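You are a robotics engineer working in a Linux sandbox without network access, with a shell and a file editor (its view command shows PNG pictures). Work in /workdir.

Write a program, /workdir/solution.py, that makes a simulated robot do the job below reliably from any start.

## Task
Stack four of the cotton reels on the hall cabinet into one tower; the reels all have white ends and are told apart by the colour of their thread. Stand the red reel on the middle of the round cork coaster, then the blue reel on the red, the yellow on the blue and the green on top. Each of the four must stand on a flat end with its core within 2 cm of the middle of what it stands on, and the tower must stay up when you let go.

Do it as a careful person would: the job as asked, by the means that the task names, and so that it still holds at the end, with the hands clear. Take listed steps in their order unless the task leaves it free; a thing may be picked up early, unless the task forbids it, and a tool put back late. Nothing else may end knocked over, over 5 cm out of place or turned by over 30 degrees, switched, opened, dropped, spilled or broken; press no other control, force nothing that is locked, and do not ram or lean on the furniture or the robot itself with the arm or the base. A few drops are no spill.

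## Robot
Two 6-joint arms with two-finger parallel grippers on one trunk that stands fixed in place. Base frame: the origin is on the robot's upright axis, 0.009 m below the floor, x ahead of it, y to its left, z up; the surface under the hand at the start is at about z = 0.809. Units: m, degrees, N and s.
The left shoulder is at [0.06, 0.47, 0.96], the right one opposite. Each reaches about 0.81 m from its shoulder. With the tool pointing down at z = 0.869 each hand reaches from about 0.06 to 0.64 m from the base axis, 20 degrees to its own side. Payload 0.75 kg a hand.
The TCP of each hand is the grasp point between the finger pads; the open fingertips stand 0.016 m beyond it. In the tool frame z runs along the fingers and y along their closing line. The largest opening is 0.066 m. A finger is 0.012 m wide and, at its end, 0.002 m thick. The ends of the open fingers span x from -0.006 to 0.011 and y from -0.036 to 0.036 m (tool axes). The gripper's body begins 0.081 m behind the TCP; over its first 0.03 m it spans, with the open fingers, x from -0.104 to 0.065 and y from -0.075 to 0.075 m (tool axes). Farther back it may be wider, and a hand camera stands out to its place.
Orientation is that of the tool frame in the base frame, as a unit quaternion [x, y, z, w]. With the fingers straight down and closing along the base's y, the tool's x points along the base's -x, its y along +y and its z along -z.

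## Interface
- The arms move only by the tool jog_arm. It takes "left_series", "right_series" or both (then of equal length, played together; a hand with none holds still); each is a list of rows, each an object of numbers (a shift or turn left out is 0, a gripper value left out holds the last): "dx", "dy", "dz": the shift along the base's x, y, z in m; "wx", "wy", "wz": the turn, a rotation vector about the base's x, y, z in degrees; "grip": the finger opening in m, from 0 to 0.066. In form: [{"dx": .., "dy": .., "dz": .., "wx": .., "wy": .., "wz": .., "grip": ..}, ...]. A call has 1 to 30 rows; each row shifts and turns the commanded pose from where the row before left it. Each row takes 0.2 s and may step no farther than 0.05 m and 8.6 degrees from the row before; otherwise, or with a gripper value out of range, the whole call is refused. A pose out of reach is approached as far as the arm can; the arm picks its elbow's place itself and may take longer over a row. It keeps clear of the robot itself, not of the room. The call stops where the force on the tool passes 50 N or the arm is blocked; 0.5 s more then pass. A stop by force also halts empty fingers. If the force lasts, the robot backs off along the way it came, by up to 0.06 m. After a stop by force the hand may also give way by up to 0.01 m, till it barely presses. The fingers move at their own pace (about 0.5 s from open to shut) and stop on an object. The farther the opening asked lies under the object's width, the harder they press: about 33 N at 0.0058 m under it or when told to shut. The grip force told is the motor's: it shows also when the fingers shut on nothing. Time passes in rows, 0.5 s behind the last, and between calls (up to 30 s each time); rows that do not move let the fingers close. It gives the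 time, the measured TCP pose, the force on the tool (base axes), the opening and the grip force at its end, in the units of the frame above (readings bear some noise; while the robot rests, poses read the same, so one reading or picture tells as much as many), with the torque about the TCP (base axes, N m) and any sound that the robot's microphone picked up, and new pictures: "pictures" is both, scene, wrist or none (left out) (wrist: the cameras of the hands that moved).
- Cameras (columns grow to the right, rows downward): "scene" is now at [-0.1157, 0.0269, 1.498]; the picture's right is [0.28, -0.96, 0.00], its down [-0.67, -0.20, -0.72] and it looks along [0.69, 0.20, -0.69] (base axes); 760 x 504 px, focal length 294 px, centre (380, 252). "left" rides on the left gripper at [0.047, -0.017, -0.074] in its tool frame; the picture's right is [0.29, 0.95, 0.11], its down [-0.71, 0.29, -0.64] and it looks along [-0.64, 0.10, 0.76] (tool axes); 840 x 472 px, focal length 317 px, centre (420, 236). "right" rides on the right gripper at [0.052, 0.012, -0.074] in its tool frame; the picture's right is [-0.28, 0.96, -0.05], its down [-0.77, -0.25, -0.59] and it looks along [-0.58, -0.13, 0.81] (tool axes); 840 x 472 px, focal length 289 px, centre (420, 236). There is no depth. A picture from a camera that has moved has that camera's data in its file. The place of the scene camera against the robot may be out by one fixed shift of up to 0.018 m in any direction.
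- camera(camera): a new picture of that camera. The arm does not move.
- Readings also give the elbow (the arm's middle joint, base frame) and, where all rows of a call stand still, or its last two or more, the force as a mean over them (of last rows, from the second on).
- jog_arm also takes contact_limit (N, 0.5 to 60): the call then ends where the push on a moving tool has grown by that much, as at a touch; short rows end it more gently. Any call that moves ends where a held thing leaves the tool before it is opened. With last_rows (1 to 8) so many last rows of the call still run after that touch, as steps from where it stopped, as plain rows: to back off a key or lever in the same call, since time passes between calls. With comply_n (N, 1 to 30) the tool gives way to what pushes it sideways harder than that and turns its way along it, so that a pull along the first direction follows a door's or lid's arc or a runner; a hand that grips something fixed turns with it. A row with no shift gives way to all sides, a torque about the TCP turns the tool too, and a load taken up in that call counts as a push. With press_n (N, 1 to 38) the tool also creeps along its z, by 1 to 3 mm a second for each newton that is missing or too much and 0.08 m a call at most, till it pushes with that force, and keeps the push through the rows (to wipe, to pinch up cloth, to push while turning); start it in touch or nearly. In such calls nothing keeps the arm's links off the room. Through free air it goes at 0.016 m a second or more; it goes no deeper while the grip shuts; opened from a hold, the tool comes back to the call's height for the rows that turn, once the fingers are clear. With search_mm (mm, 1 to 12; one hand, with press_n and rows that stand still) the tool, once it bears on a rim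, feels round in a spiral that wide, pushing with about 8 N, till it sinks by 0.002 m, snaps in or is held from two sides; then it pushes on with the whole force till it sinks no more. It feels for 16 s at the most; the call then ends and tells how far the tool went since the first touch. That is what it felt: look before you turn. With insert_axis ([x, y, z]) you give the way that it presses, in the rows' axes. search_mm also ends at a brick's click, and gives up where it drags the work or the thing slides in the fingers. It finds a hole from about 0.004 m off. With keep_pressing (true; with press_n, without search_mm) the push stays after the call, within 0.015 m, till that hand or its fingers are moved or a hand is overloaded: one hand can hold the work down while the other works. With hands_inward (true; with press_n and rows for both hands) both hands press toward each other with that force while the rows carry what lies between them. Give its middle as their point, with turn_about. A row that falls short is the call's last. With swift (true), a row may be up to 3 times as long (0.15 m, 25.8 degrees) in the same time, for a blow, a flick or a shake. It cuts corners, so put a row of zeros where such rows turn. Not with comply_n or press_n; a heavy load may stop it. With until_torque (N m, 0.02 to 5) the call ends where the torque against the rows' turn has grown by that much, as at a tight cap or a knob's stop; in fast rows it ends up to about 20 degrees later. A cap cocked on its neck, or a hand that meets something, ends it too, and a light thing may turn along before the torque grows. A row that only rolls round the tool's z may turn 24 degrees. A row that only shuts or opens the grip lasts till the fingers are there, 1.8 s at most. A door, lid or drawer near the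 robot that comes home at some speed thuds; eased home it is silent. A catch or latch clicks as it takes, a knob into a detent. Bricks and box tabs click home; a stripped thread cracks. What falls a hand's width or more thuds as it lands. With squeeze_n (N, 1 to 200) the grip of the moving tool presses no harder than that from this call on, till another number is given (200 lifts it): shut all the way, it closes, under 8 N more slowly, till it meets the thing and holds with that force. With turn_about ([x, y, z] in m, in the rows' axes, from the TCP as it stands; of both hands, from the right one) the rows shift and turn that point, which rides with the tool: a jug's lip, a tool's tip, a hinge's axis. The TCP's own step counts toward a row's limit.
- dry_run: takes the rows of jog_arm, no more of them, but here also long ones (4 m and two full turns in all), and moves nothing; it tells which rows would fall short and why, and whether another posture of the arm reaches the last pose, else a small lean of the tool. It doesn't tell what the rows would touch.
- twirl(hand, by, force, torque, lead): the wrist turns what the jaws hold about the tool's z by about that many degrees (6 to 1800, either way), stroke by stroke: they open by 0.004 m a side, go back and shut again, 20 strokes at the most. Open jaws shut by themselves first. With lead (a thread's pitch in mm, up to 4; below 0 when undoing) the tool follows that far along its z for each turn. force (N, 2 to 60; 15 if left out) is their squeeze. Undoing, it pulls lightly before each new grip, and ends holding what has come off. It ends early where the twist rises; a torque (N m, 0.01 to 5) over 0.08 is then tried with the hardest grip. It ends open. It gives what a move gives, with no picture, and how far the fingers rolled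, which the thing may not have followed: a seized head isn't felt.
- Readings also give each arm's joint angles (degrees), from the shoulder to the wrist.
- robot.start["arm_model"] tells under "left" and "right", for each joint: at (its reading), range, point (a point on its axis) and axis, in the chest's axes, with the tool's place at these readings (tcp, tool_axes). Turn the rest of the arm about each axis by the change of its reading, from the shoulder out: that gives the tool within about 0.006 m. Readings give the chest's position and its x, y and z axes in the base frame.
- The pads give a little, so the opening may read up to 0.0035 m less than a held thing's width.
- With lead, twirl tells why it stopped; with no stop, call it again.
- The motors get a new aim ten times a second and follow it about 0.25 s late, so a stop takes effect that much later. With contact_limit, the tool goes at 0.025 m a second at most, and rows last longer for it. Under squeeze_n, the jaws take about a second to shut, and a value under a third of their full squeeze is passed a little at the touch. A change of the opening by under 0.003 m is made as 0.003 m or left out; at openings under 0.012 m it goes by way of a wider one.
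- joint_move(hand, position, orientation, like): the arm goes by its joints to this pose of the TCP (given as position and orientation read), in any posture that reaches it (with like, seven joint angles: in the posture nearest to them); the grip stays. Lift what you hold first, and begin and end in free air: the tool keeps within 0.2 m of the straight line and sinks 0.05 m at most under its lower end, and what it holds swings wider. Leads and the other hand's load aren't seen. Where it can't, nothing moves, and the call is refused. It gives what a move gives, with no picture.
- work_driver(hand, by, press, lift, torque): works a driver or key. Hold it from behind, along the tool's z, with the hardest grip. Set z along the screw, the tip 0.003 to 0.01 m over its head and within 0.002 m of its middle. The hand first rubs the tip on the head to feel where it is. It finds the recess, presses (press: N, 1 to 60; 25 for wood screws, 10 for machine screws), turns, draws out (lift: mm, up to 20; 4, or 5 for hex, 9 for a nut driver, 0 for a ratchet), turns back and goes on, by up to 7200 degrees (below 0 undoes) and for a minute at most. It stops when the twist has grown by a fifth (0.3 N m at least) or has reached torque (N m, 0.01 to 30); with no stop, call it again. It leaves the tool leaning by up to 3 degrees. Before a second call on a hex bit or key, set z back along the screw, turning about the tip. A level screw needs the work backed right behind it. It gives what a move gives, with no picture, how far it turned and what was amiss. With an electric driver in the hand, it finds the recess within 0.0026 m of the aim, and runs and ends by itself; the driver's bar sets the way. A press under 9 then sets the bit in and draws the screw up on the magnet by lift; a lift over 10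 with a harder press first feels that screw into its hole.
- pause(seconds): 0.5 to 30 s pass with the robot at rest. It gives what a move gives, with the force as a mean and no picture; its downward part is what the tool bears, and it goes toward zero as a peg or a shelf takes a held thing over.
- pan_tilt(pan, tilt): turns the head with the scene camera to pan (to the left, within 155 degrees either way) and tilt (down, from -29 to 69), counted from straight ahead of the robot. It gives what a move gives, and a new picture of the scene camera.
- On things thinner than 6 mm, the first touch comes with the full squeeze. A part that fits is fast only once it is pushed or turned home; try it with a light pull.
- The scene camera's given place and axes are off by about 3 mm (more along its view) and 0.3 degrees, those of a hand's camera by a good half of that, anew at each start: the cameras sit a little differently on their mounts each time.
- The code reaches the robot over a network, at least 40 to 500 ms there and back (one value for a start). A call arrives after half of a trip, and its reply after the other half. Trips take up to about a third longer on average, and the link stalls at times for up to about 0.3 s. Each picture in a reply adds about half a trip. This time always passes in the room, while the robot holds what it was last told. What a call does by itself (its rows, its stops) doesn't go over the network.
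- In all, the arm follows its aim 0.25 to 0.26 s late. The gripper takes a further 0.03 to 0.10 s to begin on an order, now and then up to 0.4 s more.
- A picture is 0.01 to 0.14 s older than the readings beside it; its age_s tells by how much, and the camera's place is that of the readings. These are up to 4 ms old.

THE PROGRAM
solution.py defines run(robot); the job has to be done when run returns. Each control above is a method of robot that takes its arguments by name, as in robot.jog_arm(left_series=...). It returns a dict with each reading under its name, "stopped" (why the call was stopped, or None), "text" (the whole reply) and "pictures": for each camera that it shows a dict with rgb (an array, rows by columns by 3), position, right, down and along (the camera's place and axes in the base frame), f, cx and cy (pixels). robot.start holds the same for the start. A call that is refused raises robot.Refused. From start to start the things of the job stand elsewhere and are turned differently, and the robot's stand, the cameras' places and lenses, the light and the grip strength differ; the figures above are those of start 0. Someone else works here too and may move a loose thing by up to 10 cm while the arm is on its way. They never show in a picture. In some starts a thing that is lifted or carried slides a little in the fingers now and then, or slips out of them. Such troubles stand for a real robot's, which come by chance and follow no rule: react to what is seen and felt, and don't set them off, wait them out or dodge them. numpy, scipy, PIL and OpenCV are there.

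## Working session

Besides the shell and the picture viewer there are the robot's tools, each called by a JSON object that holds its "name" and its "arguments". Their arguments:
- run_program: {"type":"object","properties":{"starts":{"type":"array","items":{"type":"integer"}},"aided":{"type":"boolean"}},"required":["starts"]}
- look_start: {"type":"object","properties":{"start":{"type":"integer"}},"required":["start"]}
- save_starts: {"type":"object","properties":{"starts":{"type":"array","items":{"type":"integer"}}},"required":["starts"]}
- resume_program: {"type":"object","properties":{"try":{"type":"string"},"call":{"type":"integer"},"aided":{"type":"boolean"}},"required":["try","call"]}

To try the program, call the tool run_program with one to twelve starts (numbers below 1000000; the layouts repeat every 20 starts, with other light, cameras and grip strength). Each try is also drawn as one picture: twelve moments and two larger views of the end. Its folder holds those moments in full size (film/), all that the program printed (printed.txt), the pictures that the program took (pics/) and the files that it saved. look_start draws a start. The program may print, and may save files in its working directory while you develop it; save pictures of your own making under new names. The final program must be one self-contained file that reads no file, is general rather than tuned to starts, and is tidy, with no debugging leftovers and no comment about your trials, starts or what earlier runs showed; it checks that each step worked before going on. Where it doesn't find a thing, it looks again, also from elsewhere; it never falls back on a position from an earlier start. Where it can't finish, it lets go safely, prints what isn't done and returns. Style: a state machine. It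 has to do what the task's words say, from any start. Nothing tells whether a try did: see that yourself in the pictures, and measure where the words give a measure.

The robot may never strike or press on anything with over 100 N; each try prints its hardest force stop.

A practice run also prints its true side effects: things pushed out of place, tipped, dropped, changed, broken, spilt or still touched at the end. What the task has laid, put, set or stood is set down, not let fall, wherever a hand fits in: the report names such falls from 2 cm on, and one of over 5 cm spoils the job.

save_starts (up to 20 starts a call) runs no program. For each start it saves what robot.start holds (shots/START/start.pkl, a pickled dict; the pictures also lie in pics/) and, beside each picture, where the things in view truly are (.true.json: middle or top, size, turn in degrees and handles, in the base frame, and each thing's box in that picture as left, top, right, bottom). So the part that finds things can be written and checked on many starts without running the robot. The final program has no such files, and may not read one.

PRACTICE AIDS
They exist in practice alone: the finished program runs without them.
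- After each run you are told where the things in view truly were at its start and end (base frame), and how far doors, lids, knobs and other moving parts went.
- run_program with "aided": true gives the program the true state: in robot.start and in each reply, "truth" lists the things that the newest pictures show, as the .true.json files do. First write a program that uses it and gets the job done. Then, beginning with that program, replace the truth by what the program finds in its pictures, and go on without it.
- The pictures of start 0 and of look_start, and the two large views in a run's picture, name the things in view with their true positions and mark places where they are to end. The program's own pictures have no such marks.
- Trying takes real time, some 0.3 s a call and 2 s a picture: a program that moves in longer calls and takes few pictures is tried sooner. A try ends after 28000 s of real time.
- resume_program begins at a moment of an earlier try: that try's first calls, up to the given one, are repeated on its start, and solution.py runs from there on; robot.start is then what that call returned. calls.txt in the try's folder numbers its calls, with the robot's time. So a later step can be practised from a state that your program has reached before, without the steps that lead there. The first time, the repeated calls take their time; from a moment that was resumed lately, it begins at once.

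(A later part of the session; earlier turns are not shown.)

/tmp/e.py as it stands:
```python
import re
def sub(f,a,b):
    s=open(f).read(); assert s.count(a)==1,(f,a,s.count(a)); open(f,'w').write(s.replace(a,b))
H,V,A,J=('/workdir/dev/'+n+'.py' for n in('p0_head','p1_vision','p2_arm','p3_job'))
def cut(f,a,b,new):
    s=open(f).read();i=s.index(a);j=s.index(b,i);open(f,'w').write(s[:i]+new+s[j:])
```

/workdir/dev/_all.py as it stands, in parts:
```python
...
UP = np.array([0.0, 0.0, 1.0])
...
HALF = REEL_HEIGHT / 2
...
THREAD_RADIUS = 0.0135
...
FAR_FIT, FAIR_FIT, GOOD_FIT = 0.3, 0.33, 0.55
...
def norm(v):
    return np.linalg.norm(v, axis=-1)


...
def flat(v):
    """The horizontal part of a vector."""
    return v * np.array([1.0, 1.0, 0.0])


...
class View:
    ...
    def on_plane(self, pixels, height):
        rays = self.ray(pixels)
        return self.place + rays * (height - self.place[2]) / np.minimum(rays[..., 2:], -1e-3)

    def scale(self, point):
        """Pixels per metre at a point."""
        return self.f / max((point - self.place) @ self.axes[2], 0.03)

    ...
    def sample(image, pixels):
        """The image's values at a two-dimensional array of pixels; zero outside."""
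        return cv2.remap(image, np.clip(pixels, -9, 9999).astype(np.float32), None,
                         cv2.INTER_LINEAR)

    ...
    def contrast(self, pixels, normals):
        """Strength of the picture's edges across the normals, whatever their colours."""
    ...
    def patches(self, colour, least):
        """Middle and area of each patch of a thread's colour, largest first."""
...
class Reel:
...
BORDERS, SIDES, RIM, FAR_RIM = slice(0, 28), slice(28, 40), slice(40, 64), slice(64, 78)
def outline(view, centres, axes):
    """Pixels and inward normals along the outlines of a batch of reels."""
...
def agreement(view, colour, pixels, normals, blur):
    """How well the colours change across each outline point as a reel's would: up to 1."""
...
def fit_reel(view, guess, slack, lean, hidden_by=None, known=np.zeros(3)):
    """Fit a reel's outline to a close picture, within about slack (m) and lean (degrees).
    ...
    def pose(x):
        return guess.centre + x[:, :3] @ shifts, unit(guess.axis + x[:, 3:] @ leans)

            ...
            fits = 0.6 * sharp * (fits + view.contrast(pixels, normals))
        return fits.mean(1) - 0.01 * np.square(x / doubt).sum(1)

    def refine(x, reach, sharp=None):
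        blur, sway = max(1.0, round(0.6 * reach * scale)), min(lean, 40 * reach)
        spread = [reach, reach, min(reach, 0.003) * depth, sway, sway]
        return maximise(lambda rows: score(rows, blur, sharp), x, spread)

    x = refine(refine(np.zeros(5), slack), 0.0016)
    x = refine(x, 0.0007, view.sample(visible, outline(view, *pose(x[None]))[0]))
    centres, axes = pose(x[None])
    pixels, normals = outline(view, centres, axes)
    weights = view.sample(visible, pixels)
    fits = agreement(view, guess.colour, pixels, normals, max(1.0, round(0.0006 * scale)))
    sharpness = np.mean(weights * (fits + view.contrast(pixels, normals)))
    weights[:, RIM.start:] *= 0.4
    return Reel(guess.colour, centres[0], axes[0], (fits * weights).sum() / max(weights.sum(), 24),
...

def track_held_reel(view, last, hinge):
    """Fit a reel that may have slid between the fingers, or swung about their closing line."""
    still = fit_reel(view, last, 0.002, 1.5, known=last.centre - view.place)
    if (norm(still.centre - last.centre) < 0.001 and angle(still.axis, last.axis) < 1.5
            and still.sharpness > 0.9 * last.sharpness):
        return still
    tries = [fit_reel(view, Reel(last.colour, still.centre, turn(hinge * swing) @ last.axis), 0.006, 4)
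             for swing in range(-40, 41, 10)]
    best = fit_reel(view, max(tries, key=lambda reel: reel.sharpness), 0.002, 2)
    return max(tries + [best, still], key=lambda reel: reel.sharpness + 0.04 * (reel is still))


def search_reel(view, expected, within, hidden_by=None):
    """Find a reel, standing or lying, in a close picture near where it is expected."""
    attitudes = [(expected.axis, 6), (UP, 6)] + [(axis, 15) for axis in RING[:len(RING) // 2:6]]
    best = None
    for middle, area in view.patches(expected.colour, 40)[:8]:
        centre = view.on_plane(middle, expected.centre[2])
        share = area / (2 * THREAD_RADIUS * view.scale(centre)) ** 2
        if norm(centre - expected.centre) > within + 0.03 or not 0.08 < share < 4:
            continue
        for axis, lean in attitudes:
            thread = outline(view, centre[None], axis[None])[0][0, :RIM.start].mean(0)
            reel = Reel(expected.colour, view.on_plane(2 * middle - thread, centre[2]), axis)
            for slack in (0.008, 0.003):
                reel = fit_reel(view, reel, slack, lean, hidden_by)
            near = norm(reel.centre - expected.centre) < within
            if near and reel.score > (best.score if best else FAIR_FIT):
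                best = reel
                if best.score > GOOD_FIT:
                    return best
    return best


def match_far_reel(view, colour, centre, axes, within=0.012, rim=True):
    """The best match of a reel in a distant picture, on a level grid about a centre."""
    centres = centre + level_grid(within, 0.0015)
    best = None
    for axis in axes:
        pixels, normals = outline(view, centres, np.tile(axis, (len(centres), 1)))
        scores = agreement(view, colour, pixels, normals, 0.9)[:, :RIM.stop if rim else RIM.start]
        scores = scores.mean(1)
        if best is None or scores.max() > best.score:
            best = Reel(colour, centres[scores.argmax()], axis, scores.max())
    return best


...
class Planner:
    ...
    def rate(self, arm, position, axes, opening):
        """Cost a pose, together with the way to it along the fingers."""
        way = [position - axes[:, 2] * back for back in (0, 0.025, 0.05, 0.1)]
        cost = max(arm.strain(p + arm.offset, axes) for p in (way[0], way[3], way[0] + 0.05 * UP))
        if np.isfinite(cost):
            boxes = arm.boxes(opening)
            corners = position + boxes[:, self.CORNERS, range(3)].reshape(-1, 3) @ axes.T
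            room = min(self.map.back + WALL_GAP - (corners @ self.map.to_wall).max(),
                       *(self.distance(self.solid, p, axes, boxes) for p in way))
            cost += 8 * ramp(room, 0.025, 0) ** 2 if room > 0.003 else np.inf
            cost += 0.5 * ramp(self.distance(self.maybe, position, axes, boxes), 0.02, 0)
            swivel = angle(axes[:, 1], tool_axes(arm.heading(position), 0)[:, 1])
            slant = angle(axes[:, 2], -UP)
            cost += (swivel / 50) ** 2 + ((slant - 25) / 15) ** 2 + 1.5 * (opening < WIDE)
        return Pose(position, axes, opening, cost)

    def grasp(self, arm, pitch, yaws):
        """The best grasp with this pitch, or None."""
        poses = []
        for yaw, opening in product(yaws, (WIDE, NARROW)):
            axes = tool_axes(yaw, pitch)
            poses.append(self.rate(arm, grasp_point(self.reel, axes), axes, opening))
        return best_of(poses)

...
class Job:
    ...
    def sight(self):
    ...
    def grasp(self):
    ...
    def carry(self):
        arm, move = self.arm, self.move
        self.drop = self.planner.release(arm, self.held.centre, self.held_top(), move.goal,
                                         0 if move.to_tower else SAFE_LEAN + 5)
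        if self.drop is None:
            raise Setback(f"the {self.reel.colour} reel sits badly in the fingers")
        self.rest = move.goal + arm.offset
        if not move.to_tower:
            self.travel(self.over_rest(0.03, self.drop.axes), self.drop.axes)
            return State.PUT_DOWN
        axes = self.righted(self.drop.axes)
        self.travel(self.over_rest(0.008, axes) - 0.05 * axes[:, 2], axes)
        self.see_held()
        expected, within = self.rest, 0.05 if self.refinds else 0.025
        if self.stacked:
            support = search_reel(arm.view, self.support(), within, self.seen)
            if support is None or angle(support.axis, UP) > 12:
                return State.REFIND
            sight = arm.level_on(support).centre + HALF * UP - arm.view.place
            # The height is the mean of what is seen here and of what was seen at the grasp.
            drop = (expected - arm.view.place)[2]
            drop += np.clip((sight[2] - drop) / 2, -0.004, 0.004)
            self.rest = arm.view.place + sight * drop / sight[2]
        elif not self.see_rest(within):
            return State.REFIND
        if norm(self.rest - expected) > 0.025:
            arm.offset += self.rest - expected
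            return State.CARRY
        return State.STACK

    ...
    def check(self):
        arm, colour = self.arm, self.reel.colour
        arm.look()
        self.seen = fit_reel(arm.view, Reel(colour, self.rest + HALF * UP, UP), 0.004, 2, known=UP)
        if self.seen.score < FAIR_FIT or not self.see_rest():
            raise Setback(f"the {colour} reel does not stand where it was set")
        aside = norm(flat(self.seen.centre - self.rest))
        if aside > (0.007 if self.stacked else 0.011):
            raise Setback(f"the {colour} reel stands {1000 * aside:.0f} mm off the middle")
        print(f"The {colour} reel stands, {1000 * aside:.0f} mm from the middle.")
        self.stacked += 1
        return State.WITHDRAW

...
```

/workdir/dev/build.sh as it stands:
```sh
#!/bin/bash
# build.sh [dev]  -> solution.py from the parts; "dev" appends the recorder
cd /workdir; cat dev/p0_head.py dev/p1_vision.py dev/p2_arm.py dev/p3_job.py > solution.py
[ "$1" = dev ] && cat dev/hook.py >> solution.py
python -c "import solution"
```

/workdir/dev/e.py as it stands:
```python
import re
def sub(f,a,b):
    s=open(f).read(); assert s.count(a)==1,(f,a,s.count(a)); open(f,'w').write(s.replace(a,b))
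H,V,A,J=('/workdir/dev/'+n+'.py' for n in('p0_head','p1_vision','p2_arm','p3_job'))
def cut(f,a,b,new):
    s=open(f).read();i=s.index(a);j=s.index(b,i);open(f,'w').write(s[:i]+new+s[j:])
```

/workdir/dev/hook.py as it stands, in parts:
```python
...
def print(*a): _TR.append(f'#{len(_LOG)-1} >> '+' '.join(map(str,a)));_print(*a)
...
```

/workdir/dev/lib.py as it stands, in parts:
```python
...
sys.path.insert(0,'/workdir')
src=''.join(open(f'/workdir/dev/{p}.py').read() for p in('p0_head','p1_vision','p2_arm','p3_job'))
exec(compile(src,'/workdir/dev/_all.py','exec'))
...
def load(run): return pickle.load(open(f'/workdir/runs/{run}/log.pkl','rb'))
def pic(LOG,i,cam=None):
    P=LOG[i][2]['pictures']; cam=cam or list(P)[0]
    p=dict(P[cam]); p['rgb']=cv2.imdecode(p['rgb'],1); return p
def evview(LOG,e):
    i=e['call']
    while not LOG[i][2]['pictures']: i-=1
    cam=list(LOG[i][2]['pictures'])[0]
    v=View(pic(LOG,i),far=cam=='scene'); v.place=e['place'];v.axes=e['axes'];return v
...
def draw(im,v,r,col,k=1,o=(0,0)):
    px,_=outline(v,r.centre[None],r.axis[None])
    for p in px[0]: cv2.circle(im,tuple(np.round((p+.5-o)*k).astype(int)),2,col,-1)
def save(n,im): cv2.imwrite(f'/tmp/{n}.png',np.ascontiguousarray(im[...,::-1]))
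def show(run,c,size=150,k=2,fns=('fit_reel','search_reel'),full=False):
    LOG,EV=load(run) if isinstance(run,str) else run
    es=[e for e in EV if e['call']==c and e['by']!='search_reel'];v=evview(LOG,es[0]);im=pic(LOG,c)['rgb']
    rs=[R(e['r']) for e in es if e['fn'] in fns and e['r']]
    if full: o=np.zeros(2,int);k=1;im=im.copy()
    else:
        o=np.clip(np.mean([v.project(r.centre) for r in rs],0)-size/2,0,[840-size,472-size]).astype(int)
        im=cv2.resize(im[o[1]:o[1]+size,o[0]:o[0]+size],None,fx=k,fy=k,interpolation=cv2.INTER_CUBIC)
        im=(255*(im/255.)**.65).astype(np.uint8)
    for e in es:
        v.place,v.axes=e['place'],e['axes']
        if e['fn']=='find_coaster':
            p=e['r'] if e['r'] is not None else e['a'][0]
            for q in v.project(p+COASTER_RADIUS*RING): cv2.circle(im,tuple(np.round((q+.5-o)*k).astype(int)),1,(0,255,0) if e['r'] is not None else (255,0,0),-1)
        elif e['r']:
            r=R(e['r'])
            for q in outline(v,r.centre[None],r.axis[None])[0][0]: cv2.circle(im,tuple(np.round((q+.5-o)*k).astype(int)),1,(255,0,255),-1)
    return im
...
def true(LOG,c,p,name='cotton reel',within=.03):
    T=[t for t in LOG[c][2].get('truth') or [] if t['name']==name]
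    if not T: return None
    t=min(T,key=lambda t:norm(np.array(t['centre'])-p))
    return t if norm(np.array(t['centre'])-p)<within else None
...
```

```bash
cd /workdir && cp dev/e.py /tmp/e.py && cat > /tmp/ed.py <<'E'
from e import *
sub(J,'''            # The height is the mean of what is seen here and of what was seen at the grasp.
            drop = (expected - arm.view.place)[2]
            drop += np.clip((sight[2] - drop) / 2, -0.004, 0.004)
            self.rest = arm.view.place + sight * drop / sight[2]
''','''            # The distance is the picture's weak point: the height of the grasp has a say in it.
            higher = np.clip((expected - arm.view.place - sight)[2] / 2, -0.0015, 0.0015)
            self.rest = arm.view.place + sight * (1 + higher / sight[2])
''')
sub(J,'''Reel(colour, self.rest + HALF * UP, UP), 0.004, 2, known=UP)
''','''Reel(colour, self.rest + HALF * UP, UP), 0.004, 2)
        self.rest = flat(self.rest) + UP * (self.seen.centre[2] - HALF)
''')
cut(V,'''    x = refine(refine(np.zeros(5), slack), 0.0016)''','''def track_held_reel''','''    def judge(x):
        pixels, normals = outline(view, *pose(x[None]))
        weights = view.sample(visible, pixels)
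        fits = agreement(view, guess.colour, pixels, normals, max(1.0, round(0.0006 * scale)))
        sharpness = np.mean(weights * (fits + view.contrast(pixels, normals)))
        weights[:, RIM.start:] *= 0.4
        return (fits * weights).sum() / max(weights.sum(), 24), sharpness

    rough = refine(refine(np.zeros(5), slack), 0.0016)
    fine = refine(rough, 0.0007, view.sample(visible, outline(view, *pose(rough[None]))[0]))
    centres, axes = pose(fine[None])
    return Reel(guess.colour, centres[0], axes[0], *np.maximum(judge(rough), judge(fine)))


''')
cut(V,'''    best = None
    for middle, area in view.patches(expected.colour, 40)[:8]:''','''def match_far_reel''','''    guesses = []
    for middle, area in view.patches(expected.colour, 40)[:8]:
        centre = view.on_plane(middle, expected.centre[2])
        share = area / (2 * THREAD_RADIUS * view.scale(centre)) ** 2
        if norm(centre - expected.centre) < within + 0.03 and 0.03 < share < 4:
            for axis, lean in attitudes:
                thread = outline(view, centre[None], axis[None])[0][0, :RIM.start].mean(0)
                guesses.append((view.on_plane(2 * middle - thread, centre[2]), axis, lean))
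    best = None
    for centre, axis, lean in guesses + [(expected.centre, expected.axis, 6)]:
        reel = Reel(expected.colour, centre, axis)
        for slack in (0.008, 0.003):
            reel = fit_reel(view, reel, slack, lean, hidden_by)
        near = norm(reel.centre - expected.centre) < within
        if near and reel.score > (best.score if best else FAIR_FIT):
            best = reel
            if best.score > GOOD_FIT:
                break
    return best


''')
sub(A,"((slant - 25) / 15) ** 2","((slant - 28) / 14) ** 2")
E
cd /tmp && python ed.py && cd /workdir && dev/build.sh dev && awk 'NR>=60' runs/008_start9/trace.txt | cut -c1-250 | head -90
```

```text
#61 see_standing: tool [1.5 -0.1 32.7] s0.89 lean 0.1 lead -7 err [-4.6 2.0 -1.8] tilt 0
#62 see_standing: tool [2.7 -0.4 15.6] s0.91 lean 0.4 lead -7 err [-3.9 1.8 -1.2] tilt 0
#63 see_standing: tool [4.1 0.4 7.8] s0.90 lean 0.3 lead -7 err [-3.8 1.6 -1.0] tilt 0
#64 grasp: LIFT
#65 see_held: tool [5.2 0.4 6.5] s0.74 lean 1.6 w 0.0257 lead 6 err [-1.5 4.6 -2.1] tilt 1
#68 see_held: tool [5.2 0.5 7.0] s0.64 lean 0.1 w 0.0257 lead -8 err [2.8 5.7 -2.8] tilt 2
#68 carry: STACK pitch 25 swivel 0 open 0.066 cost 0.5 rest-goal [11.1 0.2 4.2]
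#69 see_held: tool [5.1 0.5 7.3] s0.66 lean 0.4 w 0.0257 lead -4 err [2.6 5.2 -1.8] tilt 2
#69 see_rest: True miss [9.7 -3.1 -27.2] err [7.3 1.0 -10.0] tilt 0
#70 see_held: tool [5.2 0.5 7.2] s0.66 lean 0.8 w 0.0257 lead -3 err [3.0 4.2 -1.6] tilt 3
#70 see_rest: True miss [1.8 -0.7 -12.0] err [6.8 1.5 -10.6] tilt 0
#71 see_held: tool [5.2 0.5 7.1] s0.67 lean 0.4 w 0.0257 lead -6 err [2.3 4.9 -2.3] tilt 2
#71 see_rest: True miss [-0.8 0.1 -7.6] err [6.5 1.0 -9.9] tilt 2
#72 see_held: tool [5.2 0.5 7.2] s0.67 lean 0.2 w 0.0257 lead -10 err [2.8 4.4 -2.3] tilt 2
#72 see_rest: True miss [-2.0 1.7 -7.5] err [6.8 2.0 -9.7] tilt 2
#73 see_held: tool [5.0 0.5 7.0] s0.67 lean 0.5 w 0.0257 lead -12 err [2.9 4.2 -2.4] tilt 2
#73 see_rest: True miss [-2.6 2.0 -6.6] err [6.3 2.1 -9.0] tilt 2
#74 see_held: tool [5.0 0.3 7.1] s0.65 lean 0.9 w 0.0257 lead -12 err [2.0 4.6 -2.6] tilt 1
#74 see_rest: True miss [-2.4 1.6 -6.8] err [6.6 1.2 -9.4] tilt 1
#75 see_held: tool [5.0 0.4 7.2] s0.65 lean 1.7 w 0.0257 lead -12 err [2.2 4.2 -1.8] tilt 0
#75 see_rest: True miss [-1.9 1.5 -7.1] err [6.3 1.6 -9.9] tilt 0
#76 see_held: tool [5.1 0.5 7.1] s0.66 lean 2.3 w 0.0257 lead -12 err [2.4 4.8 -2.8] tilt 0
#76 see_rest: True miss [-1.5 1.1 -7.5] err [6.9 1.9 -10.3] tilt 0
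#77 see_held: tool [5.0 0.6 7.0] s0.66 lean 2.6 w 0.0257 lead -12 err [2.7 4.4 -2.5] tilt 1
#77 see_rest: True miss [-1.1 0.6 -8.0] err [6.6 1.0 -10.6] tilt 1
#78 see_held: tool [5.1 0.5 7.0] s0.65 lean 3.0 w 0.0257 lead -12 err [2.3 4.8 -2.5] tilt 1
#78 see_rest: True miss [-0.8 0.4 -8.2] err [6.5 1.1 -10.7] tilt 1
#81 see_held: tool [5.0 0.3 6.8] s0.65 lean 1.9 w 0.0257 lead -0 err [1.8 4.2 -2.0] tilt 1
#81 see_rest: False miss [-1.3 3.9 -27.7] err [5.5 -0.9 19.3] tilt 0
#81 stack: REFIND
#85 draw_map: coaster [446.1 63.5 806.0] tower [0.65] blue [308.0 29.4 815.0] s0.68 lean 90.0; yellow [266.5 342.0 815.0] s0.39 lean 0.0; green [501.7 218.6 815.0] s0.56 lean 0.0
#85 refind: REFIND
#89 draw_map: coaster [446.4 63.5 806.0] tower [0.65] blue [308.5 30.6 815.0] s0.61 lean 90.0; yellow [202.5 520.3 815.0] s0.42 lean 90.0; green [502.1 216.9 815.0] s0.54 lean 0.0
#89 refind: REFIND
#93 draw_map: coaster [445.6 63.4 806.0] tower [0.67] blue [307.1 29.9 815.0] s0.69 lean 90.0; yellow [201.1 505.3 815.0] s0.34 lean 90.0; green [501.5 218.7 815.0] s0.59 lean 0.0
#93 refind: REFIND
#93 >> REFIND: the hand camera does not find the place for the reel
#94 recover: CARRY
#96 carry: PUT_DOWN pitch 26 swivel -30 open 0.066 cost 0.4 rest-goal [0.0 0.0 0.0]
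#96 see_held: tool [4.9 0.3 6.5] s0.75 lean 1.0 w 0.0257 lead -4 err [-1.4 3.6 -1.8] tilt 2
#103 touch_down: lead -9.9
#106 release: SURVEY
#109 draw_map: coaster [445.7 63.2 806.0] tower [0.66] blue [307.8 30.8 815.0] s0.66 lean 90.0; yellow [337.3 158.6 815.0] s0.75 lean 0.0; green [502.0 218.1 815.0] s0.63 lean 0.0
#109 search: SURVEY
#112 draw_map: coaster [446.5 63.4 806.0] tower [0.67] blue [308.6 30.4 815.0] s0.65 lean 90.0; yellow [338.7 158.7 815.0] s0.72 lean 0.0; green [502.9 218.0 815.0] s0.62 lean 0.0
#112 search: SURVEY
#115 draw_map: coaster [445.3 63.9 806.0] tower [0.67] blue [307.4 30.0 815.0] s0.67 lean 90.0; yellow [336.2 159.3 815.0] s0.75 lean 0.0; green [500.9 218.5 815.0] s0.53 lean 0.0
#115 search: PLAN
#116 plan: SIGHT blue right pitch 50 swivel 57 open 0.066 cost 4.1 tower False stand True
#121 >> SIGHT: the blue reel is not where the map has it
#124 recover: SURVEY
#127 draw_map: coaster [445.8 63.4 806.0] tower [0.65] blue [308.1 30.6 815.0] s0.67 lean 90.0; yellow [337.3 159.6 815.0] s0.72 lean 0.0; green [501.7 217.9 815.0] s0.62 lean 0.0
#127 plan: SIGHT blue right pitch 50 swivel 57 open 0.066 cost 4.1 tower False stand True
#132 >> SIGHT: the blue reel is not where the map has it
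#135 recover: SURVEY
#138 draw_map: coaster [445.7 63.2 806.0] tower [0.65] blue [519.8 -560.8 815.0] s0.39 lean 90.0; yellow [338.5 159.6 815.0] s0.72 lean 0.0; green [501.5 218.0 815.0] s0.62 lean 0.0
#138 >> PLAN: no clear way to move the blue reel
#141 recover: SURVEY
#143 draw_map: coaster [445.7 63.3 806.0] tower [0.66] blue [502.1 -498.0 815.0] s0.41 lean 90.0; yellow [337.2 159.1 815.0] s0.73 lean 0.0; green [501.5 218.0 815.0] s0.63 lean 0.0
#143 >> PLAN: no clear way to move the blue reel
#146 recover: SURVEY
#148 draw_map: coaster [445.6 63.2 806.0] tower [0.67] blue [488.4 -535.7 815.0] s0.40 lean 90.0; yellow [337.2 159.1 815.0] s0.72 lean 0.0; green [501.5 218.0 815.0] s0.63 lean 0.0
#148 >> PLAN: no clear way to move the blue reel
#151 recover: SURVEY
#153 draw_map: coaster [445.7 63.2 806.0] tower [0.66] blue [562.9 -589.7 815.0] s0.34 lean 90.0; yellow [337.2 159.1 815.0] s0.72 lean 0.0; green [502.7 217.9 815.0] s0.63 lean 0.0
#153 >> PLAN: no clear way to move the blue reel
#156 recover: SURVEY
#158 draw_map: coaster [445.6 63.2 806.0] tower [0.65] yellow [337.2 159.1 815.0] s0.72 lean 0.0; green [502.7 217.9 815.0] s0.63 lean 0.0
#158 search: SURVEY
#161 draw_map: coaster [446.4 63.4 806.0] tower [0.68] yellow [338.3 159.1 815.0] s0.72 lean 0.0; green [502.2 217.4 815.0] s0.63 lean 0.0
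#161 search: SURVEY
#164 draw_map: coaster [445.5 63.6 806.0] tower [0.67] blue [553.6 -435.5 815.0] s0.35 lean 0.0; yellow [336.8 159.6 815.0] s0.77 lean 0.0; green [500.9 218.6 815.0] s0.53 lean 0.0
#164 >> PLAN: no clear way to move the blue reel
#167 recover: SURVEY
#170 draw_map: coaster [445.7 63.3 806.0] tower [0.65] blue [560.5 -587.8 815.0] s0.42 lean 90.0; yellow [338.4 159.2 815.0] s0.75 lean 0.0; green [501.7 217.8 815.0] s0.63 lean 0.0
#170 >> PLAN: no clear way to move the blue reel
#173 recover: SURVEY
#175 draw_map: coaster [445.9 63.4 806.0] tower [0.66] yellow [338.1 159.7 815.0] s0.74 lean 0.0; green [501.8 218.1 815.0] s0.63 lean 0.0
#175 search: SURVEY
#178 draw_map: coaster [446.6 63.2 806.0] tower [0.67] yellow [338.3 159.3 815.0] s0.72 lean 0.0; green [502.9 217.4 815.0] s0.61 lean 0.0
#178 search: SURVEY
#181 draw_map: coaster [445.2 63.6 806.0] tower [0.67] blue [555.2 -435.6 815.0] s0.35 lean 0.0; yellow [336.2 159.6 815.0] s0.74 lean 0.0; green [500.7 217.8 815.0] s0.53 lean 0.0
#181 >> PLAN: no clear way to move the blue reel
#184 recover: SURVEY
#187 draw_map: coaster [446.1 63.3 806.0] tower [0.64] yellow [336.9 159.7 815.0] s0.74 lean 0.0; green [501.8 217.7 815.0] s0.64 lean 0.0
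#187 search: SURVEY
#190 draw_map: coaster [446.7 63.2 806.0] tower [0.69] blue [512.9 -587.9 815.0] s0.30 lean 0.0; yellow [338.2 158.8 815.0] s0.73 lean 0.0; green [503.0 217.8 815.0] s0.64 lean 0.0
#190 plan: SIGHT blue right pitch 40 swivel 60 open 0.066 cost 5.2 tower True stand True
#195 >> SIGHT: the blue reel is not where the map has it
#198 recover: SURVEY
```

```bash
cd /workdir && cat > /tmp/a.py <<'E'
import sys;sys.path.insert(0,'/workdir/dev')
from lib import *
LOG,EV=load('008_start9')
ims=[]
for e in EV:
    if e['fn']=='search_reel' and 116<=e['call']<=121:
        v=evview(LOG,e);ex=Reel(**{k:x for k,x in e['a'][0].items()})
        r=search_reel(v,ex,.12);print(e['call'],ex,r,v.patches('blue',40)[:4],true(LOG,e['call'],ex.centre))
        im=pic(LOG,e['call'])['rgb'].copy();draw(im,v,ex,(255,0,0))
        if r: draw(im,v,r,(0,255,0))
        ims.append(im)
save('a',np.hstack(ims))
E
python /tmp/a.py
```

```text
118 Reel(colour='blue', centre=array([0.3143, 0.0392, 0.8068]), axis=array([-0.5  ,  0.866,  0.   ]), score=np.float64(0.6653248317154496), sharpness=0.0) None [(array([474.0714, 274.7143]), np.int32(56))] {'name': 'cotton reel', 'centre': [0.315, 0.04, 0.811], 'size': [0.03, 0.03, 0.03], 'yaw': 36.0, 'tilt': 90, 'foot_top_z': [0.79, 0.832]}
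121 Reel(colour='blue', centre=array([0.3143, 0.0392, 0.8068]), axis=array([-0.5  ,  0.866,  0.   ]), score=np.float64(0.6653248317154496), sharpness=0.0) None [(array([470.5814, 274.186 ]), np.int32(43))] {'name': 'cotton reel', 'centre': [0.315, 0.04, 0.811], 'size': [0.03, 0.03, 0.03], 'yaw': 36.0, 'tilt': 90, 'foot_top_z': [0.79, 0.832]}
```

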